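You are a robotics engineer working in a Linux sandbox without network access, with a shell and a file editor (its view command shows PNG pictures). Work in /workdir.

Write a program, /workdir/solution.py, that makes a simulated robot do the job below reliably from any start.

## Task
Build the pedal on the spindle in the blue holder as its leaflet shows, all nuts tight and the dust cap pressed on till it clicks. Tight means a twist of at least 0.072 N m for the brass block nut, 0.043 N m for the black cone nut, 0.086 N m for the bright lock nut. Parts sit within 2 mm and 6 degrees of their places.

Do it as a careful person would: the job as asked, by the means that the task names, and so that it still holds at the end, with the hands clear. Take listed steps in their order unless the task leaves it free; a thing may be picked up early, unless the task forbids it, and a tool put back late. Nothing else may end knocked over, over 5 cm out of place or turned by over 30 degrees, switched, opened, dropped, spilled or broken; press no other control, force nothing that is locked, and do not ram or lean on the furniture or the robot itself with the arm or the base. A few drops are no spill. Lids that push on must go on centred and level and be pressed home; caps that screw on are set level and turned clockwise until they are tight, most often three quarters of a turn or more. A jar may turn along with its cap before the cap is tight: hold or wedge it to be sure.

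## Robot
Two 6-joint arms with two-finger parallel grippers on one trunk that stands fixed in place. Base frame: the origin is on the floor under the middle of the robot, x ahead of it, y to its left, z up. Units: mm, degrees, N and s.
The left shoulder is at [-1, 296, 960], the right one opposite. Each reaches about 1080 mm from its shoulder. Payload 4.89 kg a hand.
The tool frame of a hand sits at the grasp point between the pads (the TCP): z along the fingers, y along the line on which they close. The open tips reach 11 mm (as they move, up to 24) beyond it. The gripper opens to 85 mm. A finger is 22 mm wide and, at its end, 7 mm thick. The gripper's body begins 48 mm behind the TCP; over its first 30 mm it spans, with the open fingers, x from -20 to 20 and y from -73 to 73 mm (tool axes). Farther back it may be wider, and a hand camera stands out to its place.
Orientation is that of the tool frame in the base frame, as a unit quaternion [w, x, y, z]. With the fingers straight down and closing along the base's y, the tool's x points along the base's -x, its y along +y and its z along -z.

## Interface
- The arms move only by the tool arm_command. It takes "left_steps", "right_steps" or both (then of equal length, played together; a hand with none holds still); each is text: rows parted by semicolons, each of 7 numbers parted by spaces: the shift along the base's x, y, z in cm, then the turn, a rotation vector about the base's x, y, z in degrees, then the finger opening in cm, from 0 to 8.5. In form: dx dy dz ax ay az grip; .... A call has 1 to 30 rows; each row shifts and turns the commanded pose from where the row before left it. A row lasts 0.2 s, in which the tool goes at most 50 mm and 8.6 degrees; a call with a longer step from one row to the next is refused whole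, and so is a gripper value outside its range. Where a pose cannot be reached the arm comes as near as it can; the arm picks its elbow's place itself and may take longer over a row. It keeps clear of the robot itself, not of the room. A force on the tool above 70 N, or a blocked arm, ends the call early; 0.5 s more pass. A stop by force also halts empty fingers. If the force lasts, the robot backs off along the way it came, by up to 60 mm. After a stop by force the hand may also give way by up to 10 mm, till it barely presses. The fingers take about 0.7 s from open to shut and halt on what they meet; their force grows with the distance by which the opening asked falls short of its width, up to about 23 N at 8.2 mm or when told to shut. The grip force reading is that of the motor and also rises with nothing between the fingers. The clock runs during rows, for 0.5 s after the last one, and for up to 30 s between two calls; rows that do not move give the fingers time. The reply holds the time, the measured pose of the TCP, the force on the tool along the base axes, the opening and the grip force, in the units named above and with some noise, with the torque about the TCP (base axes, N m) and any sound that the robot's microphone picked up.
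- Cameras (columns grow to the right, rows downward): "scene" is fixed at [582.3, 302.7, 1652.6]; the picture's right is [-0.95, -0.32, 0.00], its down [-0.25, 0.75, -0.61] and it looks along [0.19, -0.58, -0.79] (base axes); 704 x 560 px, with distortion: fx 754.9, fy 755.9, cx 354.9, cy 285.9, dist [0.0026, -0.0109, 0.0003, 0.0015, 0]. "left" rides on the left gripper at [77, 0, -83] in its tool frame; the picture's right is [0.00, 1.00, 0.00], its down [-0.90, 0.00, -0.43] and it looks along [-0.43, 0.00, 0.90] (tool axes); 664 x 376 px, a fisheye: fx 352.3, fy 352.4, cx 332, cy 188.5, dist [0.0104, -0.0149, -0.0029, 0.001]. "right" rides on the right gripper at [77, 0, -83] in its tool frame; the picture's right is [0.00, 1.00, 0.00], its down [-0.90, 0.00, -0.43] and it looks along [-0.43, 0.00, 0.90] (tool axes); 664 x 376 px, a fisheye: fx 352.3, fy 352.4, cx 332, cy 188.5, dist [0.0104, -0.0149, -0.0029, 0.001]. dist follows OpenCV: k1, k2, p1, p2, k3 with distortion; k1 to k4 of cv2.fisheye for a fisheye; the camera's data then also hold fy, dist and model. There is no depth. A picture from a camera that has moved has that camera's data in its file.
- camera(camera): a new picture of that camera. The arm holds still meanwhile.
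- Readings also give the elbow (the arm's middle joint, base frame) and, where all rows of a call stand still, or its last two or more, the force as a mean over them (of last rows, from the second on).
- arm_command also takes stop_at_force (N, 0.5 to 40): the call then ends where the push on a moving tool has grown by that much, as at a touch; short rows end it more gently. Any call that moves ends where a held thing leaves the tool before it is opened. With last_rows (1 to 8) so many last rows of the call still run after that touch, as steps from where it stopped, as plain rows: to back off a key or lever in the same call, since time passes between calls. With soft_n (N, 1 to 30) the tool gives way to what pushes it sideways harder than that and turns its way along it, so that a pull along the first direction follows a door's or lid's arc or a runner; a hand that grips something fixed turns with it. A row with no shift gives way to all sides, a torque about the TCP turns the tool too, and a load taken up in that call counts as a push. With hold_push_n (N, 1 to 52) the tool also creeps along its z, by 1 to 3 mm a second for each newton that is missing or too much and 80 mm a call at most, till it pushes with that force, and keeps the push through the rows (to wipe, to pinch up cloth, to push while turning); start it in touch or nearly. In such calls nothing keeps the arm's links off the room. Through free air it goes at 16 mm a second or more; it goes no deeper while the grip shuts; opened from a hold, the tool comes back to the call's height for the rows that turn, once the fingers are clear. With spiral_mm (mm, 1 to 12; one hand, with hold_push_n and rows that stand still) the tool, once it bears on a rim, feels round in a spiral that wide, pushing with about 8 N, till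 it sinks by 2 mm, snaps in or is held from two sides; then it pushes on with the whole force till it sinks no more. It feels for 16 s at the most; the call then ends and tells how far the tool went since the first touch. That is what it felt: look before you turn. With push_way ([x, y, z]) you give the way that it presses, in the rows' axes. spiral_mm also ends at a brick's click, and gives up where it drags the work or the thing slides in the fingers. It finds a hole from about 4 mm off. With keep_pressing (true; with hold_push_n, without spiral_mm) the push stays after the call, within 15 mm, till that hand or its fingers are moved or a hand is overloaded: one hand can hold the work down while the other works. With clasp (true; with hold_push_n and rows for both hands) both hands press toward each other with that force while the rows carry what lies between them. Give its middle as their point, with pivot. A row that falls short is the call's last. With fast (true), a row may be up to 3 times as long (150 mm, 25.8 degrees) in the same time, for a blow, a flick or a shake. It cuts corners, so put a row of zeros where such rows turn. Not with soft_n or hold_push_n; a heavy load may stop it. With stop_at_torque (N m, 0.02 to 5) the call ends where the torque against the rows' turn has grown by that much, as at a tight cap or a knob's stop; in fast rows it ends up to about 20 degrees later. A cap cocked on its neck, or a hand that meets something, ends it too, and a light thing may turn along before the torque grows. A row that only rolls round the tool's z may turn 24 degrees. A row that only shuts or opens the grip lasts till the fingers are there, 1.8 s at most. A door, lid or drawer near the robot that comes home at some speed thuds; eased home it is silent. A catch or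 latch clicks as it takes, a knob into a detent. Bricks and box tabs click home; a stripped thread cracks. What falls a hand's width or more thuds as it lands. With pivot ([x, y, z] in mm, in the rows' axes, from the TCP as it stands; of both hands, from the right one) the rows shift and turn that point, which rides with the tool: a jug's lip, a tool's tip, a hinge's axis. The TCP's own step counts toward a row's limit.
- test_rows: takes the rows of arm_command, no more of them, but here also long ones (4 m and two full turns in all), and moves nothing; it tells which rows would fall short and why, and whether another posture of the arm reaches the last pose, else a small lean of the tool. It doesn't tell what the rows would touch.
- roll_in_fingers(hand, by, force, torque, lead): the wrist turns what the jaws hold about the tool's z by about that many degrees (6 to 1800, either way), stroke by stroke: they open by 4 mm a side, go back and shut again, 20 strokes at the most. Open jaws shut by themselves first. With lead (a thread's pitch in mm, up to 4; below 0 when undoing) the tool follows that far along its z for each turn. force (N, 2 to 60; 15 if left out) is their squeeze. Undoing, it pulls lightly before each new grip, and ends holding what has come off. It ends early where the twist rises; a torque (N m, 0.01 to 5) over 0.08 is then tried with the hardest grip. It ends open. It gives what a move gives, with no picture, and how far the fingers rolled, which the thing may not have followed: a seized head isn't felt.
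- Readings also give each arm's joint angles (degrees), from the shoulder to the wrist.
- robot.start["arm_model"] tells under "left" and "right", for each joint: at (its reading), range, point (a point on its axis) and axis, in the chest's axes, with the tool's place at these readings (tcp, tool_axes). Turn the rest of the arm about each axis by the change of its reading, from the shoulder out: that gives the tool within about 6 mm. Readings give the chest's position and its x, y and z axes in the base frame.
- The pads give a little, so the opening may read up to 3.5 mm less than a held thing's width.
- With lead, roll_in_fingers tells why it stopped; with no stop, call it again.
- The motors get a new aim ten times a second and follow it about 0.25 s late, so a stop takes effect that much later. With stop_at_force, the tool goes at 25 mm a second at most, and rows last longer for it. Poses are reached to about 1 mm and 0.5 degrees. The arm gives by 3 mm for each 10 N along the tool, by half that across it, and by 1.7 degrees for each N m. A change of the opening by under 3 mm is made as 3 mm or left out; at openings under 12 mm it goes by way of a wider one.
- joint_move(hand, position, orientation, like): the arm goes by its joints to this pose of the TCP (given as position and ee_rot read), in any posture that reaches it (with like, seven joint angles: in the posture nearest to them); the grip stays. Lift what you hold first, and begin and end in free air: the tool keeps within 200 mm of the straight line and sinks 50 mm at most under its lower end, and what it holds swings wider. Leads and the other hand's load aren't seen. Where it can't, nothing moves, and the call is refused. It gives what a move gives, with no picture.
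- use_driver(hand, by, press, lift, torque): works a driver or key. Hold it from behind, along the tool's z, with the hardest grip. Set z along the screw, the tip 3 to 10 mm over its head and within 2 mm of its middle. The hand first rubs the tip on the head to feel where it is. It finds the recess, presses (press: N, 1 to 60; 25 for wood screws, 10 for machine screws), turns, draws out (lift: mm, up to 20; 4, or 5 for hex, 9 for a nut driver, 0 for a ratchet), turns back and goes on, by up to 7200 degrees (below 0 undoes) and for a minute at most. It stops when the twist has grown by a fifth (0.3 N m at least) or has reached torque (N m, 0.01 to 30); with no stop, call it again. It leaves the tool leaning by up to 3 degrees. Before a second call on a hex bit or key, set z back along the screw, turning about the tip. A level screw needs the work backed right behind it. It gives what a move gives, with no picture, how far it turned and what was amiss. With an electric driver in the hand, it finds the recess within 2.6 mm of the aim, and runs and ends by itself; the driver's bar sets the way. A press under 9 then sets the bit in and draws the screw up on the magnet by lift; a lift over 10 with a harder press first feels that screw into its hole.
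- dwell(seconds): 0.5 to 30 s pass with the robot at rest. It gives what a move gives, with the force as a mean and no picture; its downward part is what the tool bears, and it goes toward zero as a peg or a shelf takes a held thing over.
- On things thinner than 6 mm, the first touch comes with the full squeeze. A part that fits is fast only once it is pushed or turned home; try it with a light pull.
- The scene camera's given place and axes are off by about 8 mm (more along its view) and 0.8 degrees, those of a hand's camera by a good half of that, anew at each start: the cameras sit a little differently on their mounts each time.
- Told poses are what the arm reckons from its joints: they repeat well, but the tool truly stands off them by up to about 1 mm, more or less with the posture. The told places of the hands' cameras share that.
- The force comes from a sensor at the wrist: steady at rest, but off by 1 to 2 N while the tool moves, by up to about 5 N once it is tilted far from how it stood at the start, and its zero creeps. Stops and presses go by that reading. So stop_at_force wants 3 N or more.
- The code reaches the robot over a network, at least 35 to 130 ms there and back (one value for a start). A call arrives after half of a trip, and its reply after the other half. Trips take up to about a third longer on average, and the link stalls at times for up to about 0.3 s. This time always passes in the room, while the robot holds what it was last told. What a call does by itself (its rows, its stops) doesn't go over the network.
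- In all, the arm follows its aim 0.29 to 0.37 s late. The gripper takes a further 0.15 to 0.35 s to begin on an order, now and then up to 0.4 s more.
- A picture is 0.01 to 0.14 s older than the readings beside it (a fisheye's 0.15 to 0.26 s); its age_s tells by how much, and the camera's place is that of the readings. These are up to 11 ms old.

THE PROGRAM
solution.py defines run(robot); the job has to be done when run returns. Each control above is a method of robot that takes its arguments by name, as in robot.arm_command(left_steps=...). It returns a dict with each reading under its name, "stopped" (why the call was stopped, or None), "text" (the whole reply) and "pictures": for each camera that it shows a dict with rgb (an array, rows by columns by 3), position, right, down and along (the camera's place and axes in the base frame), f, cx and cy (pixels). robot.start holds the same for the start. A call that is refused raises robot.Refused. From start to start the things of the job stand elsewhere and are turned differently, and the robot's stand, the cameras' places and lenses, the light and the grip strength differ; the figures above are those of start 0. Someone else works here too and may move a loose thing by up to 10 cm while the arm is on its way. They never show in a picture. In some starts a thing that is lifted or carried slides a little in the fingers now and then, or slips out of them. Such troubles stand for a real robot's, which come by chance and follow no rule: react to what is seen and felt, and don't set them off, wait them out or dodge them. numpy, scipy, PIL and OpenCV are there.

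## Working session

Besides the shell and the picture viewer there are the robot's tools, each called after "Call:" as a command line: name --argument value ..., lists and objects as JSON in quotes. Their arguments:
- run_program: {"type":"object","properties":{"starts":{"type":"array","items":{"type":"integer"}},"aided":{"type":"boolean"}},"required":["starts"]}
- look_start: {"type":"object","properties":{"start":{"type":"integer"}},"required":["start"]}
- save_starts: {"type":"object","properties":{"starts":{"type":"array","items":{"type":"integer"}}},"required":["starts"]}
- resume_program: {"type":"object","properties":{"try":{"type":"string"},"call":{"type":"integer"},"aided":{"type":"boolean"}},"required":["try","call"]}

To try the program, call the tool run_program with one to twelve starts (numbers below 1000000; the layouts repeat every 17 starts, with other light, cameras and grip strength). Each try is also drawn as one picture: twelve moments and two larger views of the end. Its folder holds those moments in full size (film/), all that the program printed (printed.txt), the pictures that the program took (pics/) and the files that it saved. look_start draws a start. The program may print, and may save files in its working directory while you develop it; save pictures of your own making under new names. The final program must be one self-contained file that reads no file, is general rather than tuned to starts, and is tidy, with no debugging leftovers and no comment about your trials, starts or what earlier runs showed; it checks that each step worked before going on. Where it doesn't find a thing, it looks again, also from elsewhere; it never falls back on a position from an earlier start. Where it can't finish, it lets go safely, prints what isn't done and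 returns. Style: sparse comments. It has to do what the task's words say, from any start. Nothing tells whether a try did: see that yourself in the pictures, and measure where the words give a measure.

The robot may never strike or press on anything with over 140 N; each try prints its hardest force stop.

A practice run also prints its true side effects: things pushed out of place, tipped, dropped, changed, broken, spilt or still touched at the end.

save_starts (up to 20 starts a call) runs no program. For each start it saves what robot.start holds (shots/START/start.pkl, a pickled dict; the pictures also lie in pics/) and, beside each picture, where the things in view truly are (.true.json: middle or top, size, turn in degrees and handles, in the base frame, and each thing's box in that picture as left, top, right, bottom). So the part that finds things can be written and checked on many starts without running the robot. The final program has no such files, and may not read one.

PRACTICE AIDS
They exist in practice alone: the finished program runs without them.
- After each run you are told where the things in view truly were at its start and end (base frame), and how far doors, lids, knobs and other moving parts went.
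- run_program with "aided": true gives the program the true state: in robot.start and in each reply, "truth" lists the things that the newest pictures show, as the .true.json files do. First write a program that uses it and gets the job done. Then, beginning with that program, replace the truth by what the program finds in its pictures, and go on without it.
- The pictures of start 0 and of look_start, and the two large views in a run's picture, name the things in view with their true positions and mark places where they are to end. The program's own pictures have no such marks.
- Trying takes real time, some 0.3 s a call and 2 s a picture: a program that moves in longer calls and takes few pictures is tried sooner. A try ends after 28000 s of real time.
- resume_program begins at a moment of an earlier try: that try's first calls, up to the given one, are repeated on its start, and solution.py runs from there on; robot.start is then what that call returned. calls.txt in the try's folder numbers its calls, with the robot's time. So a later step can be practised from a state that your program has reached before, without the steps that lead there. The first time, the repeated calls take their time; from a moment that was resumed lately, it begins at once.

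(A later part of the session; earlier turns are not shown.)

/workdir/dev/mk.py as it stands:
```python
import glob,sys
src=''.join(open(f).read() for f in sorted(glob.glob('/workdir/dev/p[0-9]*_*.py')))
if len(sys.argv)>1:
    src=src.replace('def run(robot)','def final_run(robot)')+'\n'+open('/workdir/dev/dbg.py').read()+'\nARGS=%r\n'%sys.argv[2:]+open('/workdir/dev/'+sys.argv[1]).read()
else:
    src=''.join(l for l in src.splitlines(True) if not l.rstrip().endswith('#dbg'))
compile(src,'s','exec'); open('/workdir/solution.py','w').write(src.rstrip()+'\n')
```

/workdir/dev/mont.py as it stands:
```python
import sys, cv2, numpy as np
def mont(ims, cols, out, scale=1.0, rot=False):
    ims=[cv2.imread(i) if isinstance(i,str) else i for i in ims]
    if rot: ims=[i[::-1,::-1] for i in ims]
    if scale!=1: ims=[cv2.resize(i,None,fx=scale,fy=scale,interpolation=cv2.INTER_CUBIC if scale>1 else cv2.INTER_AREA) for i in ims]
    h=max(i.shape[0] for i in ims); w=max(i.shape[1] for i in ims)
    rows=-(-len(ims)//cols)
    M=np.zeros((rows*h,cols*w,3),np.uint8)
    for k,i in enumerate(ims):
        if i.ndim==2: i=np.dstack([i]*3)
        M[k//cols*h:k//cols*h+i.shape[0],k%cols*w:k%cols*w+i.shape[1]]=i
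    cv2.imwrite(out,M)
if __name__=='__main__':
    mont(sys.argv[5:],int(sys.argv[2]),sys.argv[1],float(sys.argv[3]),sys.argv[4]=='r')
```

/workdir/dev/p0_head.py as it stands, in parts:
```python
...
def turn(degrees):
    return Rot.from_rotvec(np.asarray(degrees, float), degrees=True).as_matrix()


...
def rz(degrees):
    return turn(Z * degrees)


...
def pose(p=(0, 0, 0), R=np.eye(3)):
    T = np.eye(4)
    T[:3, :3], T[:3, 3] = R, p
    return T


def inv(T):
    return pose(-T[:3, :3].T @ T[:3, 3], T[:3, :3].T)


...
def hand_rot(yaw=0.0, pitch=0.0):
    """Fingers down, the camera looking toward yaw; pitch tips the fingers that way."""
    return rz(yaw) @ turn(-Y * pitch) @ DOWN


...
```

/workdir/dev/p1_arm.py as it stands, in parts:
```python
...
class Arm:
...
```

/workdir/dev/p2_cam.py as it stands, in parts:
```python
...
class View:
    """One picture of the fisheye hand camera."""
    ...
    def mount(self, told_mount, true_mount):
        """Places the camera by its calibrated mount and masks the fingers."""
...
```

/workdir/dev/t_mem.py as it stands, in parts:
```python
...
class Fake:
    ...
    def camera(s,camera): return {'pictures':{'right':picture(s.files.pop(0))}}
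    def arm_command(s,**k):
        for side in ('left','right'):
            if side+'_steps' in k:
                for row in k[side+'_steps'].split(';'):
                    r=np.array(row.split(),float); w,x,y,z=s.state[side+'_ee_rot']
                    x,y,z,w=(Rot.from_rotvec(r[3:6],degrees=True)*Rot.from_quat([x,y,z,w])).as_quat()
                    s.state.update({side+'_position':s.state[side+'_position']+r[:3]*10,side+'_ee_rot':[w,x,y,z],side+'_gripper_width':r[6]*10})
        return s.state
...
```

Call:
run_program --starts '[79,80,81,82,83,84,85,86,87,88]'

```text
start 79: the program ran to its end; ended at 1650 s after 982 calls; force stops 0; side effects: none; picture: runs/063_start79/film.png
truly, at the start (base frame, mm): dust seal middle [670.0, -620.0, 759.0], turned -86.0 degrees; ball cage middle [665.0, -555.0, 759.0], turned -86.0 degrees; ball cage middle [786.0, -482.0, 759.0], turned -86.0 degrees; pedal cup middle [733.0, -616.0, 762.0], turned -86.0 degrees; pedal cup middle [728.0, -551.0, 758.0], turned -86.0 degrees; pedal cage frame middle [648.0, -300.0, 790.0], turned 174.0 degrees; chrome barrel middle [754.0, -256.0, 792.0], turned -90.0 degrees; tread block middle [605.0, -400.0, 781.0], turned -63.0 degrees; tread block middle [901.0, -395.0, 781.0], turned 124.0 degrees; outer end plate middle [824.0, -158.0, 759.0], turned -90.0 degrees; spindle washer middle [794.0, -612.0, 758.0], turned -86.0 degrees; brass block nut middle [698.0, -129.0, 761.0], turned -90.0 degrees; brass block nut middle [699.0, -189.0, 761.0], turned -90.0 degrees; black cone nut middle [790.0, -547.0, 761.0], turned -86.0 degrees; bright lock nut middle [859.0, -598.0, 760.0], turned -86.0 degrees; black dust cap middle [830.0, -348.0, 752.0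], turned -2.0 degrees
truly, at the end (base frame, mm): dust seal middle [775.0, -364.0, 772.0], turned -105.0 degrees; ball cage middle [775.0, -365.0, 776.0], turned -91.0 degrees; pedal cup middle [775.0, -365.0, 779.0], turned -90.0 degrees; pedal cup middle [775.0, -365.0, 860.0], turned -94.0 degrees; pedal cage frame middle [775.0, -365.0, 824.0], turned 90.0 degrees; chrome barrel middle [775.0, -365.0, 820.0], turned -96.0 degrees; tread block middle [775.0, -339.0, 820.0], turned -89.0 degrees; tread block middle [774.0, -391.0, 820.0], turned 89.0 degrees; outer end plate middle [775.0, -365.0, 862.0], turned -91.0 degrees; brass block nut middle [775.0, -339.0, 868.0], turned 84.0 degrees; brass block nut middle [775.0, -391.0, 868.0], turned -113.0 degrees; black cone nut middle [775.0, -365.0, 871.0], turned -90.0 degrees; black dust cap middle [775.0, -365.0, 878.0], turned -63.0 degrees; bearing board middle [760.0, -549.0, 750.0], turned -86.0 degrees; block board middle [799.0, -193.0, 754.0], turned -90.0 degrees
The pedal is built.

start 80: the program ran to its end; ended at 1722 s after 1097 calls; force stops 0; side effects: none; picture: runs/063_start80/film.png
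truly, at the start (base frame, mm): dust seal middle [592.0, -637.0, 759.0], turned -82.0 degrees; ball cage middle [583.0, -572.0, 759.0], turned -82.0 degrees; ball cage middle [698.0, -490.0, 759.0], turned -82.0 degrees; pedal cup middle [655.0, -628.0, 762.0], turned -82.0 degrees; pedal cup middle [645.0, -563.0, 758.0], turned -82.0 degrees; pedal cage frame middle [837.0, -344.0, 790.0], turned -62.0 degrees; chrome barrel middle [696.0, -246.0, 792.0], turned -91.0 degrees; tread block middle [564.0, -412.0, 781.0], turned 18.0 degrees; tread block middle [619.0, -289.0, 781.0], turned -169.0 degrees; outer end plate middle [769.0, -151.0, 759.0], turned -91.0 degrees; spindle washer middle [716.0, -619.0, 758.0], turned -82.0 degrees; brass block nut middle [644.0, -118.0, 761.0], turned -91.0 degrees; brass block nut middle [643.0, -178.0, 761.0], turned -91.0 degrees; black cone nut middle [707.0, -555.0, 761.0], turned -82.0 degrees; bright lock nut middle [779.0, -600.0, 760.0], turned -82.0 degrees; black dust cap middle [536.0, -293.0, 752.0], turned 78.0 degrees
truly, at the end (base frame, mm): dust seal middle [725.0, -365.0, 772.0], turned -89.0 degrees; ball cage middle [726.0, -365.0, 776.0], turned -69.0 degrees; ball cage middle [725.0, -365.0, 863.0], turned -135.0 degrees; pedal cup middle [725.0, -365.0, 779.0], turned -77.0 degrees; pedal cup middle [726.0, -365.0, 860.0], turned -85.0 degrees; pedal cage frame middle [726.0, -365.0, 824.0], turned -90.0 degrees; chrome barrel middle [725.0, -365.0, 820.0], turned -90.0 degrees; tread block middle [726.0, -391.0, 820.0], turned 87.0 degrees; tread block middle [726.0, -340.0, 820.0], turned -92.0 degrees; outer end plate middle [725.0, -365.0, 862.0], turned -90.0 degrees; spindle washer middle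 [725.0, -365.0, 876.0], turned -95.0 degrees; brass block nut middle [726.0, -339.0, 868.0], turned -104.0 degrees; brass block nut middle [725.0, -391.0, 868.0], turned -130.0 degrees; black cone nut middle [725.0, -365.0, 871.0], turned -90.0 degrees; bright lock nut middle [725.0, -365.0, 880.0], turned -94.0 degrees; black dust cap middle [725.0, -365.0, 877.0], turned 77.0 degrees
The pedal is built.

start 81: the program ran to its end; ended at 1643 s after 981 calls; force stops 0; side effects: none; picture: runs/063_start81/film.png
truly, at the start (base frame, mm): dust seal middle [517.0, -509.0, 759.0], turned -92.0 degrees; ball cage middle [519.0, -444.0, 759.0], turned -92.0 degrees; ball cage middle [646.0, -382.0, 759.0], turned -92.0 degrees; pedal cup middle [580.0, -510.0, 762.0], turned -92.0 degrees; pedal cup middle [582.0, -446.0, 758.0], turned -92.0 degrees; pedal cage frame middle [837.0, -91.0, 753.0], turned -102.0 degrees; chrome barrel middle [627.0, -153.0, 792.0], turned -85.0 degrees; tread block middle [460.0, -10.0, 781.0], turned -80.0 degrees; tread block middle [488.0, -146.0, 752.0], turned 75.0 degrees; outer end plate middle [688.0, -50.0, 759.0], turned -85.0 degrees; spindle washer middle [642.0, -512.0, 758.0], turned -92.0 degrees; brass block nut middle [561.0, -31.0, 761.0], turned -85.0 degrees; brass block nut middle [567.0, -91.0, 761.0], turned -85.0 degrees; black cone nut middle [644.0, -447.0, 761.0], turned -92.0 degrees; bright lock nut middle [708.0, -504.0, 760.0], turned -92.0 degrees; black dust cap middle [760.0, -276.0, 752.0], turned 125.0 degrees
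truly, at the end (base frame, mm): dust seal middle [625.0, -265.0, 772.0], turned -87.0 degrees; ball cage middle [625.0, -265.0, 776.0], turned -90.0 degrees; ball cage middle [625.0, -265.0, 863.0], turned -14.0 degrees; pedal cup middle [625.0, -265.0, 779.0], turned -72.0 degrees; pedal cup middle [626.0, -265.0, 860.0], turned -84.0 degrees; pedal cage frame middle [626.0, -265.0, 824.0], turned 91.0 degrees; chrome barrel middle [625.0, -265.0, 820.0], turned -86.0 degrees; tread block middle [625.0, -239.0, 820.0], turned -90.0 degrees; tread block middle [627.0, -291.0, 820.0], turned 91.0 degrees; outer end plate middle [625.0, -265.0, 862.0], turned -89.0 degrees; spindle washer middle [625.0, -265.0, 876.0], turned -108.0 degrees; brass block nut middle [625.0, -239.0, 868.0], turned 25.0 degrees; brass block nut middle [626.0, -291.0, 868.0], turned -109.0 degrees; black cone nut middle [625.0, -265.0, 871.0], turned -90.0 degrees; bright lock nut middle [625.0, -265.0, 880.0], turned -102.0 degrees; black dust cap middle [625.0, -265.0, 877.0], turned 126.0 degrees
The pedal is built.

start 82: the program ran to its end; ended at 1683 s after 1075 calls; force stops 0; side effects: none; picture: runs/063_start82/film.png
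truly, at the start (base frame, mm): dust seal middle [566.0, -582.0, 759.0], turned -102.0 degrees; ball cage middle [580.0, -518.0, 759.0], turned -102.0 degrees; ball cage middle [716.0, -480.0, 759.0], turned -102.0 degrees; pedal cup middle [628.0, -595.0, 762.0], turned -102.0 degrees; pedal cup middle [642.0, -531.0, 758.0], turned -102.0 degrees; pedal cage frame middle [550.0, -380.0, 751.0], turned -109.0 degrees; chrome barrel middle [540.0, -299.0, 792.0], turned -69.0 degrees; tread block middle [774.0, -337.0, 781.0], turned 45.0 degrees; tread block middle [359.0, -217.0, 751.0], turned -88.0 degrees; outer end plate middle [570.0, -183.0, 759.0], turned -69.0 degrees; spindle washer middle [689.0, -607.0, 758.0], turned -102.0 degrees; brass block nut middle [443.0, -200.0, 761.0], turned -69.0 degrees; brass block nut middle [464.0, -256.0, 761.0], turned -69.0 degrees; black cone nut middle [702.0, -544.0, 761.0], turned -102.0 degrees; bright lock nut middle [754.0, -611.0, 760.0], turned -102.0 degrees; black dust cap middle [763.0, -386.0, 752.0], turned 74.0 degrees
truly, at the end (base frame, mm): dust seal middle [675.0, -365.0, 772.0], turned -100.0 degrees; ball cage middle [676.0, -365.0, 776.0], turned -106.0 degrees; pedal cup middle [675.0, -365.0, 779.0], turned -105.0 degrees; pedal cup middle [675.0, -365.0, 860.0], turned -100.0 degrees; pedal cage frame middle [676.0, -366.0, 824.0], turned 90.0 degrees; chrome barrel middle [675.0, -365.0, 820.0], turned -74.0 degrees; tread block middle [676.0, -391.0, 820.0], turned 91.0 degrees; tread block middle [675.0, -340.0, 820.0], turned 92.0 degrees; outer end plate middle [675.0, -365.0, 862.0], turned -90.0 degrees; spindle washer middle [675.0, -365.0, 876.0], turned -89.0 degrees; brass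 block nut middle [676.0, -340.0, 868.0], turned 75.0 degrees; brass block nut middle [676.0, -392.0, 868.0], turned -111.0 degrees; black cone nut middle [675.0, -365.0, 871.0], turned -90.0 degrees; bright lock nut middle [675.0, -365.0, 880.0], turned -125.0 degrees; black dust cap middle [675.0, -365.0, 877.0], turned 74.0 degrees; block board middle [559.0, -225.0, 754.0], turned -69.0 degrees
The pedal is built.

start 83: the program ran to its end; ended at 1731 s after 996 calls; force stops 0; side effects: none; picture: runs/063_start83/film.png
truly, at the start (base frame, mm): dust seal middle [676.0, -518.0, 759.0], turned -96.0 degrees; ball cage middle [683.0, -453.0, 759.0], turned -96.0 degrees; ball cage middle [814.0, -401.0, 759.0], turned -96.0 degrees; pedal cup middle [739.0, -524.0, 762.0], turned -96.0 degrees; pedal cup middle [746.0, -459.0, 758.0], turned -96.0 degrees; pedal cage frame middle [772.0, -292.0, 790.0], turned -69.0 degrees; chrome barrel middle [793.0, -151.0, 792.0], turned -88.0 degrees; tread block middle [1012.0, -106.0, 779.0], turned -176.0 degrees; tread block middle [663.0, -157.0, 781.0], turned 178.0 degrees; outer end plate middle [860.0, -52.0, 759.0], turned -88.0 degrees; spindle washer middle [801.0, -530.0, 758.0], turned -96.0 degrees; brass block nut middle [734.0, -26.0, 761.0], turned -88.0 degrees; brass block nut middle [736.0, -86.0, 761.0], turned -88.0 degrees; black cone nut middle [807.0, -466.0, 761.0], turned -96.0 degrees; bright lock nut middle [866.0, -527.0, 760.0], turned -96.0 degrees; black dust cap middle [884.0, -202.0, 753.0], turned -4.0 degrees
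truly, at the end (base frame, mm): dust seal middle [825.0, -265.0, 772.0], turned -95.0 degrees; ball cage middle [825.0, -265.0, 776.0], turned -89.0 degrees; pedal cup middle [825.0, -265.0, 779.0], turned -70.0 degrees; pedal cup middle [826.0, -265.0, 860.0], turned -86.0 degrees; pedal cage frame middle [826.0, -265.0, 824.0], turned -91.0 degrees; chrome barrel middle [826.0, -265.0, 820.0], turned -84.0 degrees; tread block middle [826.0, -291.0, 820.0], turned -91.0 degrees; tread block middle [826.0, -239.0, 820.0], turned 89.0 degrees; outer end plate middle [826.0, -265.0, 862.0], turned 89.0 degrees; brass block nut middle [825.0, -291.0, 868.0], turned 143.0 degrees; brass block nut middle [826.0, -239.0, 868.0], turned -109.0 degrees; black cone nut middle [825.0, -265.0, 871.0], turned -89.0 degrees; black dust cap middle [825.0, -265.0, 877.0], turned 104.0 degrees; bearing board middle [777.0, -463.0, 750.0], turned -96.0 degrees; block board middle [836.0, -88.0, 754.0], turned -88.0 degrees
The pedal is built.

start 84: the program ran to its end; ended at 1746 s after 1062 calls; force stops 0; side effects: none; picture: runs/063_start84/film.png
truly, at the start (base frame, mm): dust seal middle [536.0, -561.0, 759.0], turned -110.0 degrees; ball cage middle [558.0, -500.0, 759.0], turned -110.0 degrees; ball cage middle [698.0, -482.0, 759.0], turned -110.0 degrees; pedal cup middle [595.0, -583.0, 762.0], turned -110.0 degrees; pedal cup middle [617.0, -522.0, 758.0], turned -110.0 degrees; pedal cage frame middle [873.0, -274.0, 751.0], turned 172.0 degrees; chrome barrel middle [695.0, -252.0, 792.0], turned -90.0 degrees; tread block middle [585.0, -267.0, 781.0], turned -8.0 degrees; tread block middle [855.0, -397.0, 781.0], turned -131.0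 degrees; outer end plate middle [765.0, -155.0, 759.0], turned -90.0 degrees; spindle washer middle [653.0, -604.0, 758.0], turned -110.0 degrees; brass block nut middle [640.0, -125.0, 761.0], turned -90.0 degrees; brass block nut middle [640.0, -185.0, 761.0], turned -90.0 degrees; black cone nut middle [675.0, -543.0, 761.0], turned -110.0 degrees; bright lock nut middle [717.0, -617.0, 760.0], turned -110.0 degrees; black dust cap middle [828.0, -327.0, 752.0], turned 80.0 degrees
truly, at the end (base frame, mm): dust seal middle [725.0, -365.0, 772.0], turned -102.0 degrees; ball cage middle [725.0, -365.0, 776.0], turned -153.0 degrees; pedal cup middle [725.0, -365.0, 779.0], turned -102.0 degrees; pedal cup middle [725.0, -365.0, 860.0], turned -102.0 degrees; pedal cage frame middle [726.0, -366.0, 824.0], turned 88.0 degrees; chrome barrel middle [725.0, -365.0, 820.0], turned -88.0 degrees; tread block middle [725.0, -391.0, 820.0], turned 90.0 degrees; tread block middle [726.0, -340.0, 820.0], turned -88.0 degrees; outer end plate middle [725.0, -365.0, 862.0], turned -91.0 degrees; spindle washer middle [725.0, -365.0, 876.0], turned -144.0 degrees; brass block nut middle [726.0, -340.0, 868.0], turned 12.0 degrees; brass block nut middle [725.0, -392.0, 868.0], turned -109.0 degrees; black cone nut middle [725.0, -365.0, 871.0], turned -91.0 degrees; bright lock nut middle [725.0, -365.0, 880.0], turned -90.0 degrees; black dust cap middle [725.0, -365.0, 877.0], turned 82.0 degrees; bearing board middle [647.0, -533.0, 750.0], turned -110.0 degrees
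The pedal is built.

start 85: the program ran to its end; ended at 1918 s after 1146 calls; force stops 0; side effects: none; picture: runs/063_start85/film.png
truly, at the start (base frame, mm): dust seal middle [774.0, -515.0, 759.0], turned -77.0 degrees; ball cage middle [760.0, -451.0, 759.0], turned -77.0 degrees; ball cage middle [867.0, -360.0, 759.0], turned -77.0 degrees; pedal cup middle [836.0, -500.0, 762.0], turned -77.0 degrees; pedal cup middle [821.0, -437.0, 758.0], turned -77.0 degrees; pedal cage frame middle [932.0, -219.0, 790.0], turned -145.0 degrees; chrome barrel middle [769.0, -149.0, 792.0], turned -94.0 degrees; tread block middle [992.0, -8.0, 781.0], turned -93.0 degrees; tread block middle [989.0, -118.0, 762.0], turned -5.0 degrees; outer end plate middle [846.0, -57.0, 759.0], turned -94.0 degrees; spindle washer middle [896.0, -486.0, 758.0], turned -77.0 degrees; brass block nut middle [724.0, -18.0, 761.0], turned -94.0 degrees; brass block nut middle [719.0, -78.0, 761.0], turned -94.0 degrees; black cone nut middle [881.0, -423.0, 761.0], turned -77.0 degrees; bright lock nut middle [957.0, -462.0, 760.0], turned -77.0 degrees; black dust cap middle [717.0, -261.0, 752.0], turned -77.0 degrees
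truly, at the end (base frame, mm): dust seal middle [825.0, -264.0, 772.0], turned -98.0 degrees; ball cage middle [825.0, -265.0, 776.0], turned -68.0 degrees; pedal cup middle [825.0, -265.0, 779.0], turned -75.0 degrees; pedal cup middle [826.0, -265.0, 860.0], turned -87.0 degrees; pedal cage frame middle [826.0, -265.0, 824.0], turned 89.0 degrees; chrome barrel middle [825.0, -265.0, 820.0], turned -89.0 degrees; tread block middle [825.0, -291.0, 820.0], turned 89.0 degrees; tread block middle [826.0, -239.0, 820.0], turned -92.0 degrees; outer end plate middle [826.0, -265.0, 862.0], turned 88.0 degrees; brass block nut middle [825.0, -291.0, 868.0], turned 80.0 degrees; brass block nut middle [826.0, -239.0, 868.0], turned -110.0 degrees; black cone nut middle [825.0, -265.0, 871.0], turned -91.0 degrees; bright lock nut middle [825.0, -265.0, 880.0], turned -110.0 degrees; black dust cap middle [825.0, -265.0, 877.0], turned -77.0 degrees; block board middle [819.0, -90.0, 754.0], turned -94.0 degrees; bearing board middle [852.0, -430.0, 750.0], turned -77.0 degrees
Trying again: the end plate did not go down its rod
The pedal is built.

start 86: the program ran to its end; ended at 1689 s after 1040 calls; force stops 0; side effects: none; picture: runs/063_start86/film.png
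truly, at the start (base frame, mm): dust seal middle [460.0, -609.0, 759.0], turned -95.0 degrees; ball cage middle [466.0, -544.0, 759.0], turned -95.0 degrees; ball cage middle [595.0, -490.0, 759.0], turned -95.0 degrees; pedal cup middle [523.0, -614.0, 762.0], turned -95.0 degrees; pedal cup middle [528.0, -549.0, 758.0], turned -95.0 degrees; pedal cage frame middle [744.0, -386.0, 790.0], turned -127.0 degrees; chrome barrel middle [635.0, -255.0, 792.0], turned -98.0 degrees; tread block middle [835.0, -397.0, 781.0], turned -145.0 degrees; tread block middle [729.0, -364.0, 754.0], turned -37.0 degrees; outer end plate middle [718.0, -169.0, 759.0], turned -98.0 degrees; spindle washer middle [585.0, -619.0, 758.0], turned -95.0 degrees; brass block nut middle [598.0, -121.0, 761.0], turned -98.0 degrees; brass block nut middle [590.0, -181.0, 761.0], turned -98.0 degrees; black cone nut middle [590.0, -554.0, 761.0], turned -95.0 degrees; bright lock nut middle [651.0, -614.0, 760.0], turned -95.0 degrees; black dust cap middle [678.0, -140.0, 761.0], turned 67.0 degrees
truly, at the end (base frame, mm): dust seal middle [675.0, -365.0, 772.0], turned -94.0 degrees; ball cage middle [675.0, -365.0, 776.0], turned -94.0 degrees; ball cage middle [675.0, -365.0, 863.0], turned -90.0 degrees; pedal cup middle [675.0, -365.0, 779.0], turned -94.0 degrees; pedal cup middle [675.0, -365.0, 860.0], turned -86.0 degrees; pedal cage frame middle [675.0, -365.0, 824.0], turned 91.0 degrees; chrome barrel middle [675.0, -365.0, 820.0], turned -108.0 degrees; tread block middle [675.0, -339.0, 820.0], turned 91.0 degrees; outer end plate middle [675.0, -365.0, 862.0], turned -89.0 degrees; spindle washer middle [675.0, -365.0, 876.0], turned -123.0 degrees; brass block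 nut middle [675.0, -339.0, 868.0], turned -105.0 degrees; black cone nut middle [675.0, -365.0, 871.0], turned -90.0 degrees; bright lock nut middle [675.0, -365.0, 880.0], turned -109.0 degrees; black dust cap middle [675.0, -365.0, 877.0], turned 71.0 degrees; bearing board middle [560.0, -552.0, 750.0], turned -95.0 degrees; block board middle [688.0, -200.0, 754.0], turned -98.0 degrees
The pedal is built.

start 87: the program ran to its end; ended at 2321 s after 1551 calls; force stops 0; side effects: none; picture: runs/063_start87/film.png
truly, at the start (base frame, mm): dust seal middle [485.0, -507.0, 759.0], turned -89.0 degrees; ball cage middle [484.0, -442.0, 759.0], turned -89.0 degrees; ball cage middle [608.0, -376.0, 759.0], turned -89.0 degrees; pedal cup middle [548.0, -507.0, 762.0], turned -89.0 degrees; pedal cup middle [547.0, -442.0, 758.0], turned -89.0 degrees; pedal cage frame middle [794.0, -263.0, 790.0], turned 174.0 degrees; chrome barrel middle [664.0, -167.0, 792.0], turned -87.0 degrees; tread block middle [607.0, -279.0, 781.0], turned -92.0 degrees; tread block middle [724.0, -303.0, 781.0], turned -110.0 degrees; outer end plate middle [729.0, -66.0, 759.0], turned -87.0 degrees; spindle washer middle [610.0, -506.0, 758.0], turned -89.0 degrees; brass block nut middle [602.0, -43.0, 761.0], turned -87.0 degrees; brass block nut middle [606.0, -103.0, 761.0], turned -87.0 degrees; black cone nut middle [609.0, -441.0, 761.0], turned -89.0 degrees; bright lock nut middle [674.0, -496.0, 760.0], turned -89.0 degrees; black dust cap middle [406.0, -135.0, 752.0], turned -145.0 degrees
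truly, at the end (base frame, mm): dust seal middle [675.0, -265.0, 772.0], turned -98.0 degrees; ball cage middle [675.0, -265.0, 776.0], turned -62.0 degrees; ball cage middle [675.0, -265.0, 863.0], turned -112.0 degrees; pedal cup middle [675.0, -265.0, 779.0], turned -134.0 degrees; pedal cup middle [675.0, -265.0, 860.0], turned -88.0 degrees; pedal cage frame middle [675.0, -265.0, 824.0], turned -90.0 degrees; chrome barrel middle [675.0, -265.0, 820.0], turned -90.0 degrees; tread block middle [675.0, -239.0, 820.0], turned -87.0 degrees; tread block middle [675.0, -291.0, 820.0], turned -89.0 degrees; outer end plate middle [674.0, -266.0, 862.0], turned -90.0 degrees; spindle washer middle [675.0, -265.0, 876.0], turned -121.0 degrees; brass block nut middle [674.0, -239.0, 868.0], turned -104.0 degrees; brass block nut middle [675.0, -291.0, 868.0], turned -115.0 degrees; black cone nut middle [675.0, -265.0, 871.0], turned -90.0 degrees; bright lock nut middle [675.0, -265.0, 880.0], turned -111.0 degrees; black dust cap middle [675.0, -265.0, 878.0], turned -139.0 degrees
Trying again: the frame did not go down its rod
Trying again: the frame did not go down its rod
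Trying again: the arm was stopped on its way
Trying again: the frame has left the fingers
Trying again: the barrel is not seen where it was
Trying again: the brass nut is not seen where it was
The pedal is built.

start 88: the program ran to its end; ended at 1484 s after 927 calls; force stops 0; side effects: none; picture: runs/063_start88/film.png
truly, at the start (base frame, mm): dust seal middle [664.0, -631.0, 759.0], turned -92.0 degrees; ball cage middle [665.0, -566.0, 759.0], turned -92.0 degrees; ball cage middle [792.0, -504.0, 759.0], turned -92.0 degrees; pedal cup middle [727.0, -632.0, 762.0], turned -92.0 degrees; pedal cup middle [728.0, -567.0, 758.0], turned -92.0 degrees; pedal cage frame middle [858.0, -327.0, 790.0], turned 125.0 degrees; chrome barrel middle [729.0, -250.0, 792.0], turned -90.0 degrees; tread block middle [559.0, -463.0, 781.0], turned 144.0 degrees; tread block middle [854.0, -103.0, 790.0], turned 98.0 degrees; outer end plate middle [798.0, -153.0, 759.0], turned -90.0 degrees; spindle washer middle [789.0, -634.0, 758.0], turned -92.0 degrees; brass block nut middle [673.0, -123.0, 761.0], turned -90.0 degrees; brass block nut middle [673.0, -183.0, 761.0], turned -90.0 degrees; black cone nut middle [790.0, -569.0, 761.0], turned -92.0 degrees; bright lock nut middle [854.0, -626.0, 760.0], turned -92.0 degrees; black dust cap middle [599.0, -368.0, 752.0], turned 92.0 degrees
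truly, at the end (base frame, mm): dust seal middle [725.0, -365.0, 772.0], turned -91.0 degrees; ball cage middle [725.0, -365.0, 776.0], turned -91.0 degrees; pedal cup middle [725.0, -365.0, 779.0], turned -91.0 degrees; pedal cup middle [725.0, -365.0, 860.0], turned -89.0 degrees; pedal cage frame middle [725.0, -366.0, 824.0], turned 91.0 degrees; chrome barrel middle [725.0, -365.0, 820.0], turned -91.0 degrees; tread block middle [725.0, -340.0, 820.0], turned 90.0 degrees; tread block middle [726.0, -391.0, 820.0], turned 88.0 degrees; outer end plate middle [726.0, -366.0, 862.0], turned -89.0 degrees; brass block nut middle [725.0, -340.0, 868.0], turned -127.0 degrees; brass block nut middle [726.0, -392.0, 868.0], turned -110.0 degrees; black cone nut middle [725.0, -365.0, 871.0], turned -90.0 degrees; black dust cap middle [725.0, -365.0, 877.0], turned 92.0 degrees; block board middle [773.0, -188.0, 754.0], turned -90.0 degrees; bearing board middle [760.0, -568.0, 750.0], turned -92.0 degrees
The pedal is built.
```

```bash
cd /workdir; cmp <(cd dev; cat p[0-9]*_*.py) <(cd dev/old/v11; cat p[0-9]*_*.py) && echo same; grep -c dbg solution.py; ls runs/063_start87/pics | sort -n | grep right.png | sed -n 26,70p | tr '\n' ' '; cat runs/063_start87/printed.txt; head -5 runs/063_start87/calls.txt
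```

```text
same
0
097_right.png 110_right.png 113_right.png 126_right.png 129_right.png 134_right.png 146_right.png 166_right.png 178_right.png 181_right.png 184_right.png 206_right.png 209_right.png 214_right.png 225_right.png 297_right.png 370_right.png 378_right.png 381_right.png 386_right.png 399_right.png 402_right.png 406_right.png 409_right.png 412_right.png 415_right.png 418_right.png 421_right.png 424_right.png 427_right.png 430_right.png 433_right.png 437_right.png 440_right.png 443_right.png 446_right.png 449_right.png 452_right.png 455_right.png 458_right.png 462_right.png 465_right.png 468_right.png 471_right.png 475_right.png Trying again: the frame did not go down its rod
Trying again: the frame did not go down its rod
Trying again: the arm was stopped on its way
Trying again: the frame has left the fingers
Trying again: the barrel is not seen where it was
Trying again: the brass nut is not seen where it was
The pedal is built.
1 3.0 s arm_command
2 4.7 s arm_command
3 5.5 s arm_command
4 5.6 s camera
5 7.2 s arm_command
```

View /workdir/runs/063_start87/film.png

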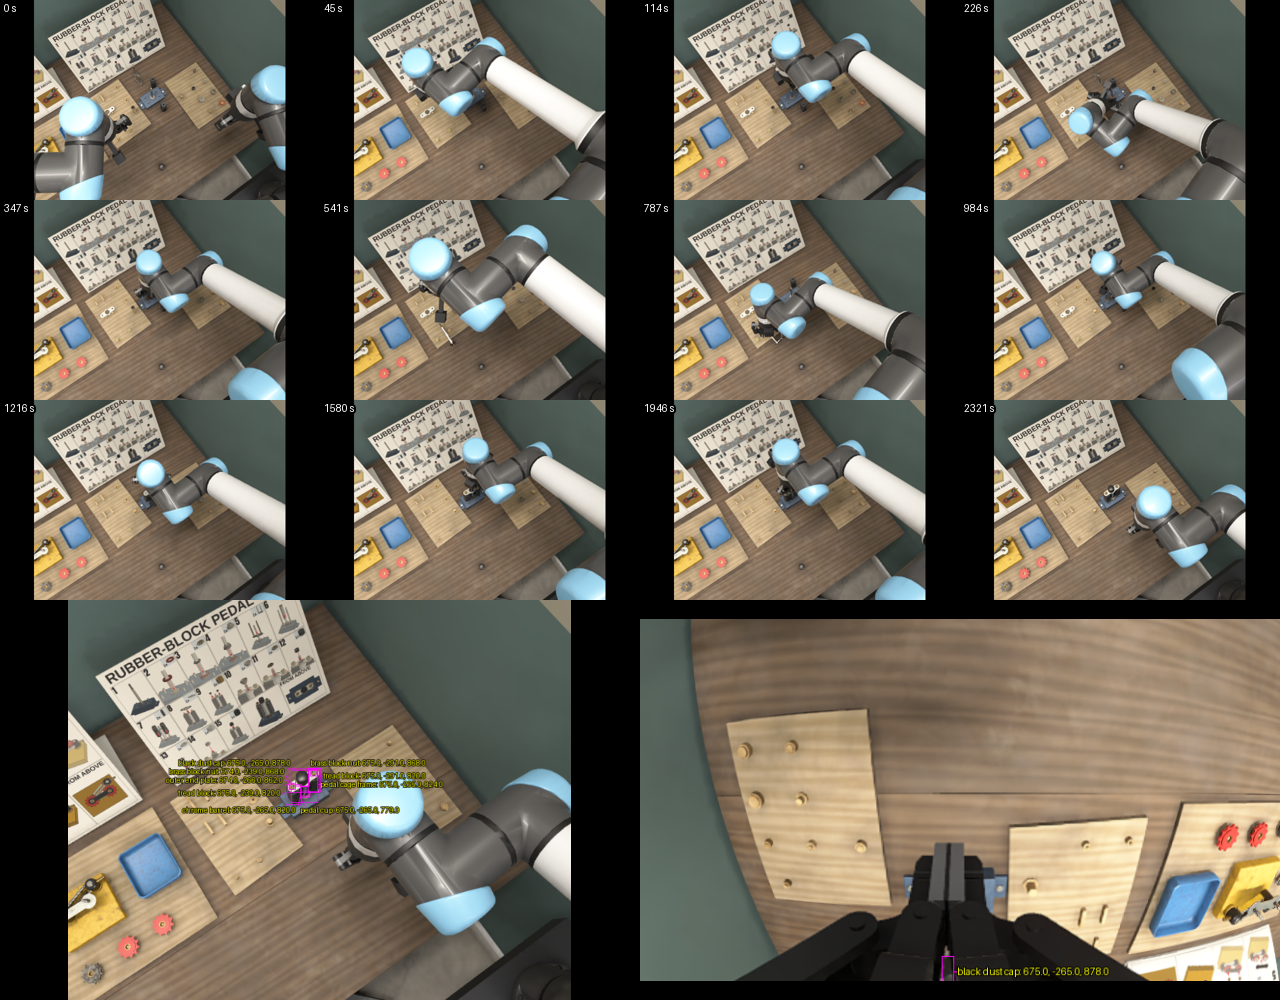

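```bash
cd /workdir/runs/063_start87/pics; python ../../../dev/mont.py /workdir/pics/m.png 3 0.8 1 214_right.png 225_right.png 297_right.png 370_right.png 378_right.png 381_right.png 386_right.png 399_right.png 402_right.png; sed -n 150,330p ../calls.txt | awk '{printf "%s:%s%s ", $1,$2,($4=="camera"?"C":"")}'
```

```text
150:254.3C 151:255.2 152:256.0 153:256.1C 154:257.4 155:258.2 156:258.3C 157:259.5 158:260.3 159:261.4 160:266.9 161:267.7 162:268.7 163:272.7 164:274.3 165:275.5 166:276.3 167:277.6 168:278.4 169:281.4 170:282.2 171:283.4 172:284.8 173:286.0 174:290.1 175:290.9 176:290.9C 177:293.8 178:294.6 179:294.7C 180:296.5 181:302.0 182:302.8 183:302.9C 184:305.2 185:307.0 186:308.0 187:309.9 188:310.9 189:312.4 190:314.0 191:318.2 192:319.0 193:319.0C 194:320.0 195:320.8 196:322.0 197:328.6 198:329.8 199:330.6 200:331.7 201:332.5 202:333.6 203:334.4 204:335.6 205:336.4 206:337.5 207:338.3 208:339.5 209:340.3 210:341.4 211:342.3 212:343.4 213:344.3 214:345.4 215:346.2 216:347.4 217:348.2 218:349.4 219:350.2 220:351.4 221:352.2 222:353.6 223:354.8 224:355.6 225:357.3 226:358.1 227:359.7 228:360.5 229:361.7 230:362.8 231:364.1 232:364.9 233:366.0 234:366.8 235:368.0 236:368.8 237:370.4 238:371.2 239:373.0 240:373.8 241:375.1 242:375.9 243:376.7 244:377.5 245:378.3 246:380.1 247:380.9 248:382.7 249:383.5 250:385.1 251:385.9 252:387.6 253:388.4 254:390.0 255:390.8 256:392.5 257:393.5 258:399.1 259:400.3 260:401.1 261:401.2C 262:402.4 263:403.2 264:404.3 265:410.9 266:412.2 267:413.0 268:414.1 269:414.9 270:416.0 271:416.8 272:418.0 273:418.8 274:420.0 275:420.8 276:421.9 277:422.8 278:423.9 279:424.7 280:425.8 281:426.6 282:427.8 283:428.6 284:429.7 285:430.5 286:431.7 287:432.5 288:433.8 289:434.6 290:435.7 291:436.7 292:437.9 293:439.2 294:440.1 295:441.5 296:442.3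 297:444.0 298:444.8 299:446.3 300:447.1 301:448.8 302:449.6 303:451.2 304:452.1 305:453.6 306:454.4 307:455.9 308:456.8 309:458.4 310:459.2 311:460.9 312:461.7 313:462.5 314:463.3 315:464.1 316:465.9 317:466.7 318:468.1 319:468.9 320:470.8 321:471.6 322:472.4 323:474.1 324:474.9 325:476.5 326:477.5 327:483.1 328:488.2 329:489.0 330:489.0C 
```

View /workdir/pics/m.png

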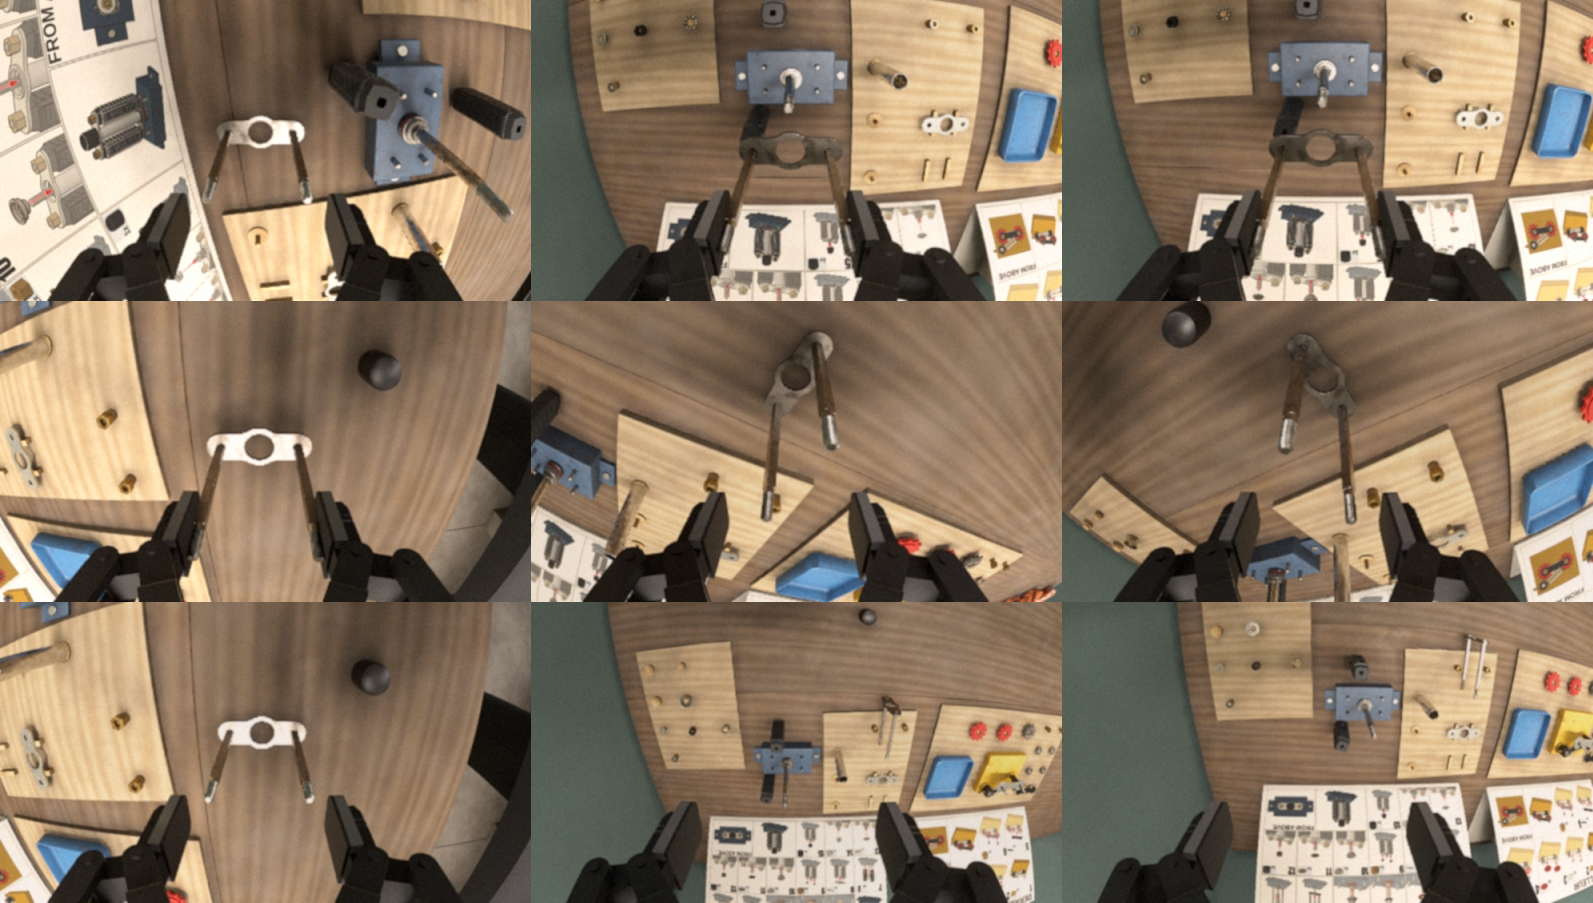

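```bash
cd /workdir/dev; cat x9.py; cat > x9.py <<'EOF'
def run(robot):
    def tell(r):
        print({k:v for k,v in r.items() if k.startswith('right') and 'joint' not in k and 'elbow' not in k}, r.get('stopped'))
        print([(t['name'].split()[-1],t['centre'],t['yaw'],t.get('tilt')) for t in r.get('truth',[]) if t['name'].split()[-1] in ('frame','cup','seal','cage','block')])
    tell(robot.start)
    arm=Arm(robot,'right'); arm.grip=48.6
    robot.camera(camera='right')
    tell(robot.arm_command(right_steps='0 0 0 0 0 0 4.86; 0 0 0 0 0 0 4.86'))
    left=Arm(robot,'left'); mount=inv(left.T)@View(robot.camera(camera='left')['pictures']['left'],85).told
    point=np.array([675,-265,780.])
    for yaw,steep,reach in ((-40,25,230),):
        T=pose(R=hand_rot(yaw,72-steep)); T[:3,3]=point-reach*(rz(yaw)@turn(Y*steep)@X)-T[:3,:3]@mount[:3,3]
        print(T[:3,3])
    print('.'*300)
EOF
python mk.py x9.py
```

```text
def run(robot):
    s=robot.start; g=s['right_gripper_width']
    print([l for l in s['text'].splitlines() if not l.startswith(('left','chest'))])
    robot.camera(camera='scene'); robot.camera(camera='right'); out=robot.dwell(seconds=0.5)
    print('   ',[(t['name'].split()[-1],*t['centre'],t['yaw'],t['tilt'],t['foot_top_z'][0]) for t in out['truth'] if t['name'].split()[-1] in ('seal',)])
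```

Call:
resume_program --try "063_start87" --call 257 --aided true

```text
start 87: the program ran to its end; ended at 395 s after 3 calls; force stops 0; side effects: pd frame is still touched; picture: runs/064_start87/film.png
truly, at the start (base frame, mm): dust seal middle [485.0, -507.0, 759.0], turned -89.0 degrees; ball cage middle [484.0, -442.0, 759.0], turned -89.0 degrees; ball cage middle [608.0, -376.0, 759.0], turned -89.0 degrees; pedal cup middle [548.0, -507.0, 762.0], turned -89.0 degrees; pedal cup middle [547.0, -442.0, 758.0], turned -89.0 degrees; pedal cage frame middle [794.0, -263.0, 790.0], turned 174.0 degrees; chrome barrel middle [664.0, -167.0, 792.0], turned -87.0 degrees; tread block middle [607.0, -279.0, 781.0], turned -92.0 degrees; tread block middle [724.0, -303.0, 781.0], turned -110.0 degrees; outer end plate middle [729.0, -66.0, 759.0], turned -87.0 degrees; spindle washer middle [610.0, -506.0, 758.0], turned -89.0 degrees; brass block nut middle [602.0, -43.0, 761.0], turned -87.0 degrees; brass block nut middle [606.0, -103.0, 761.0], turned -87.0 degrees; black cone nut middle [609.0, -441.0, 761.0], turned -89.0 degrees; bright lock nut middle [674.0, -496.0, 760.0], turned -89.0 degrees; black dust cap middle [406.0, -135.0, 752.0], turned -145.0 degrees
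truly, at the end (base frame, mm): ball cage middle [608.0, -376.0, 759.0], turned -90.0 degrees; pedal cup middle [675.0, -264.0, 779.0], turned -104.0 degrees; pedal cup middle [546.0, -442.0, 758.0], turned -90.0 degrees; pedal cage frame middle [675.0, -264.0, 824.0], turned 90.0 degrees; chrome barrel middle [664.0, -167.0, 792.0], turned -87.0 degrees; tread block middle [607.0, -279.0, 781.0], turned -92.0 degrees; tread block middle [724.0, -303.0, 781.0], turned -110.0 degrees; outer end plate middle [729.0, -66.0, 759.0], turned -87.0 degrees; spindle washer middle [609.0, -506.0, 758.0], turned -90.0 degrees; brass block nut middle [602.0, -43.0, 761.0], turned -87.0 degrees; brass block nut middle [606.0, -103.0, 761.0], turned -87.0 degrees; black cone nut middle [608.0, -441.0, 761.0], turned -90.0 degrees; bright lock nut middle [674.0, -496.0, 760.0], turned -90.0 degrees; black dust cap middle [406.0, -135.0, 752.0], turned -145.0 degrees; block board middle [706.0, -102.0, 754.0], turned -87.0 degrees; bearing board middle [578.0, -442.0, 750.0], turned -90.0 degrees
{'right_position': [673.2, -264.2, 859.1], 'right_ee_rot': [0.018, 0.0, 1.0, 0.003], 'right_wrist_force': [0.4, -0.6, 0.8], 'right_mean force': [0.31, -0.48, 0.62], 'right_moment': [0.07, 0.04, 0.0], 'right_gripper_width': 57.2, 'right_grasp_force': 26.8} None
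[('seal', [675.0, -265.0, 772.0], -100.0, 0), ('cage', [675.0, -265.0, 776.0], -57.0, 0), ('cage', [608.0, -376.0, 759.0], -90.0, 0), ('cup', [675.0, -264.0, 779.0], -104.0, 0), ('cup', [546.0, -442.0, 758.0], -90.0, 180), ('frame', [675.0, -264.0, 824.0], 90.0, 0), ('block', [607.0, -279.0, 781.0], -92.0, 0), ('block', [724.0, -303.0, 781.0], -110.0, 0)]
{'right_position': [673.2, -264.2, 859.1], 'right_ee_rot': [0.018, 0.0, 1.0, 0.003], 'right_wrist_force': [0.0, -0.5, 0.8], 'right_mean force': [0.26, -0.49, 0.58], 'right_moment': [0.07, 0.01, 0.0], 'right_gripper_width': 57.2, 'right_grasp_force': 26.9} None
[('seal', [675.0, -265.0, 772.0], -100.0, 0), ('cage', [675.0, -265.0, 776.0], -57.0, 0), ('cage', [608.0, -376.0, 759.0], -90.0, 0), ('cup', [675.0, -264.0, 779.0], -104.0, 0), ('cup', [546.0, -442.0, 758.0], -90.0, 180), ('frame', [675.0, -264.0, 824.0], 90.0, 0), ('block', [607.0, -279.0, 781.0], -92.0, 0), ('block', [724.0, -303.0, 781.0], -110.0, 0)]
[ 602.03 -203.9   877.04]
............................................................................................................................................................................................................................................................................................................
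```

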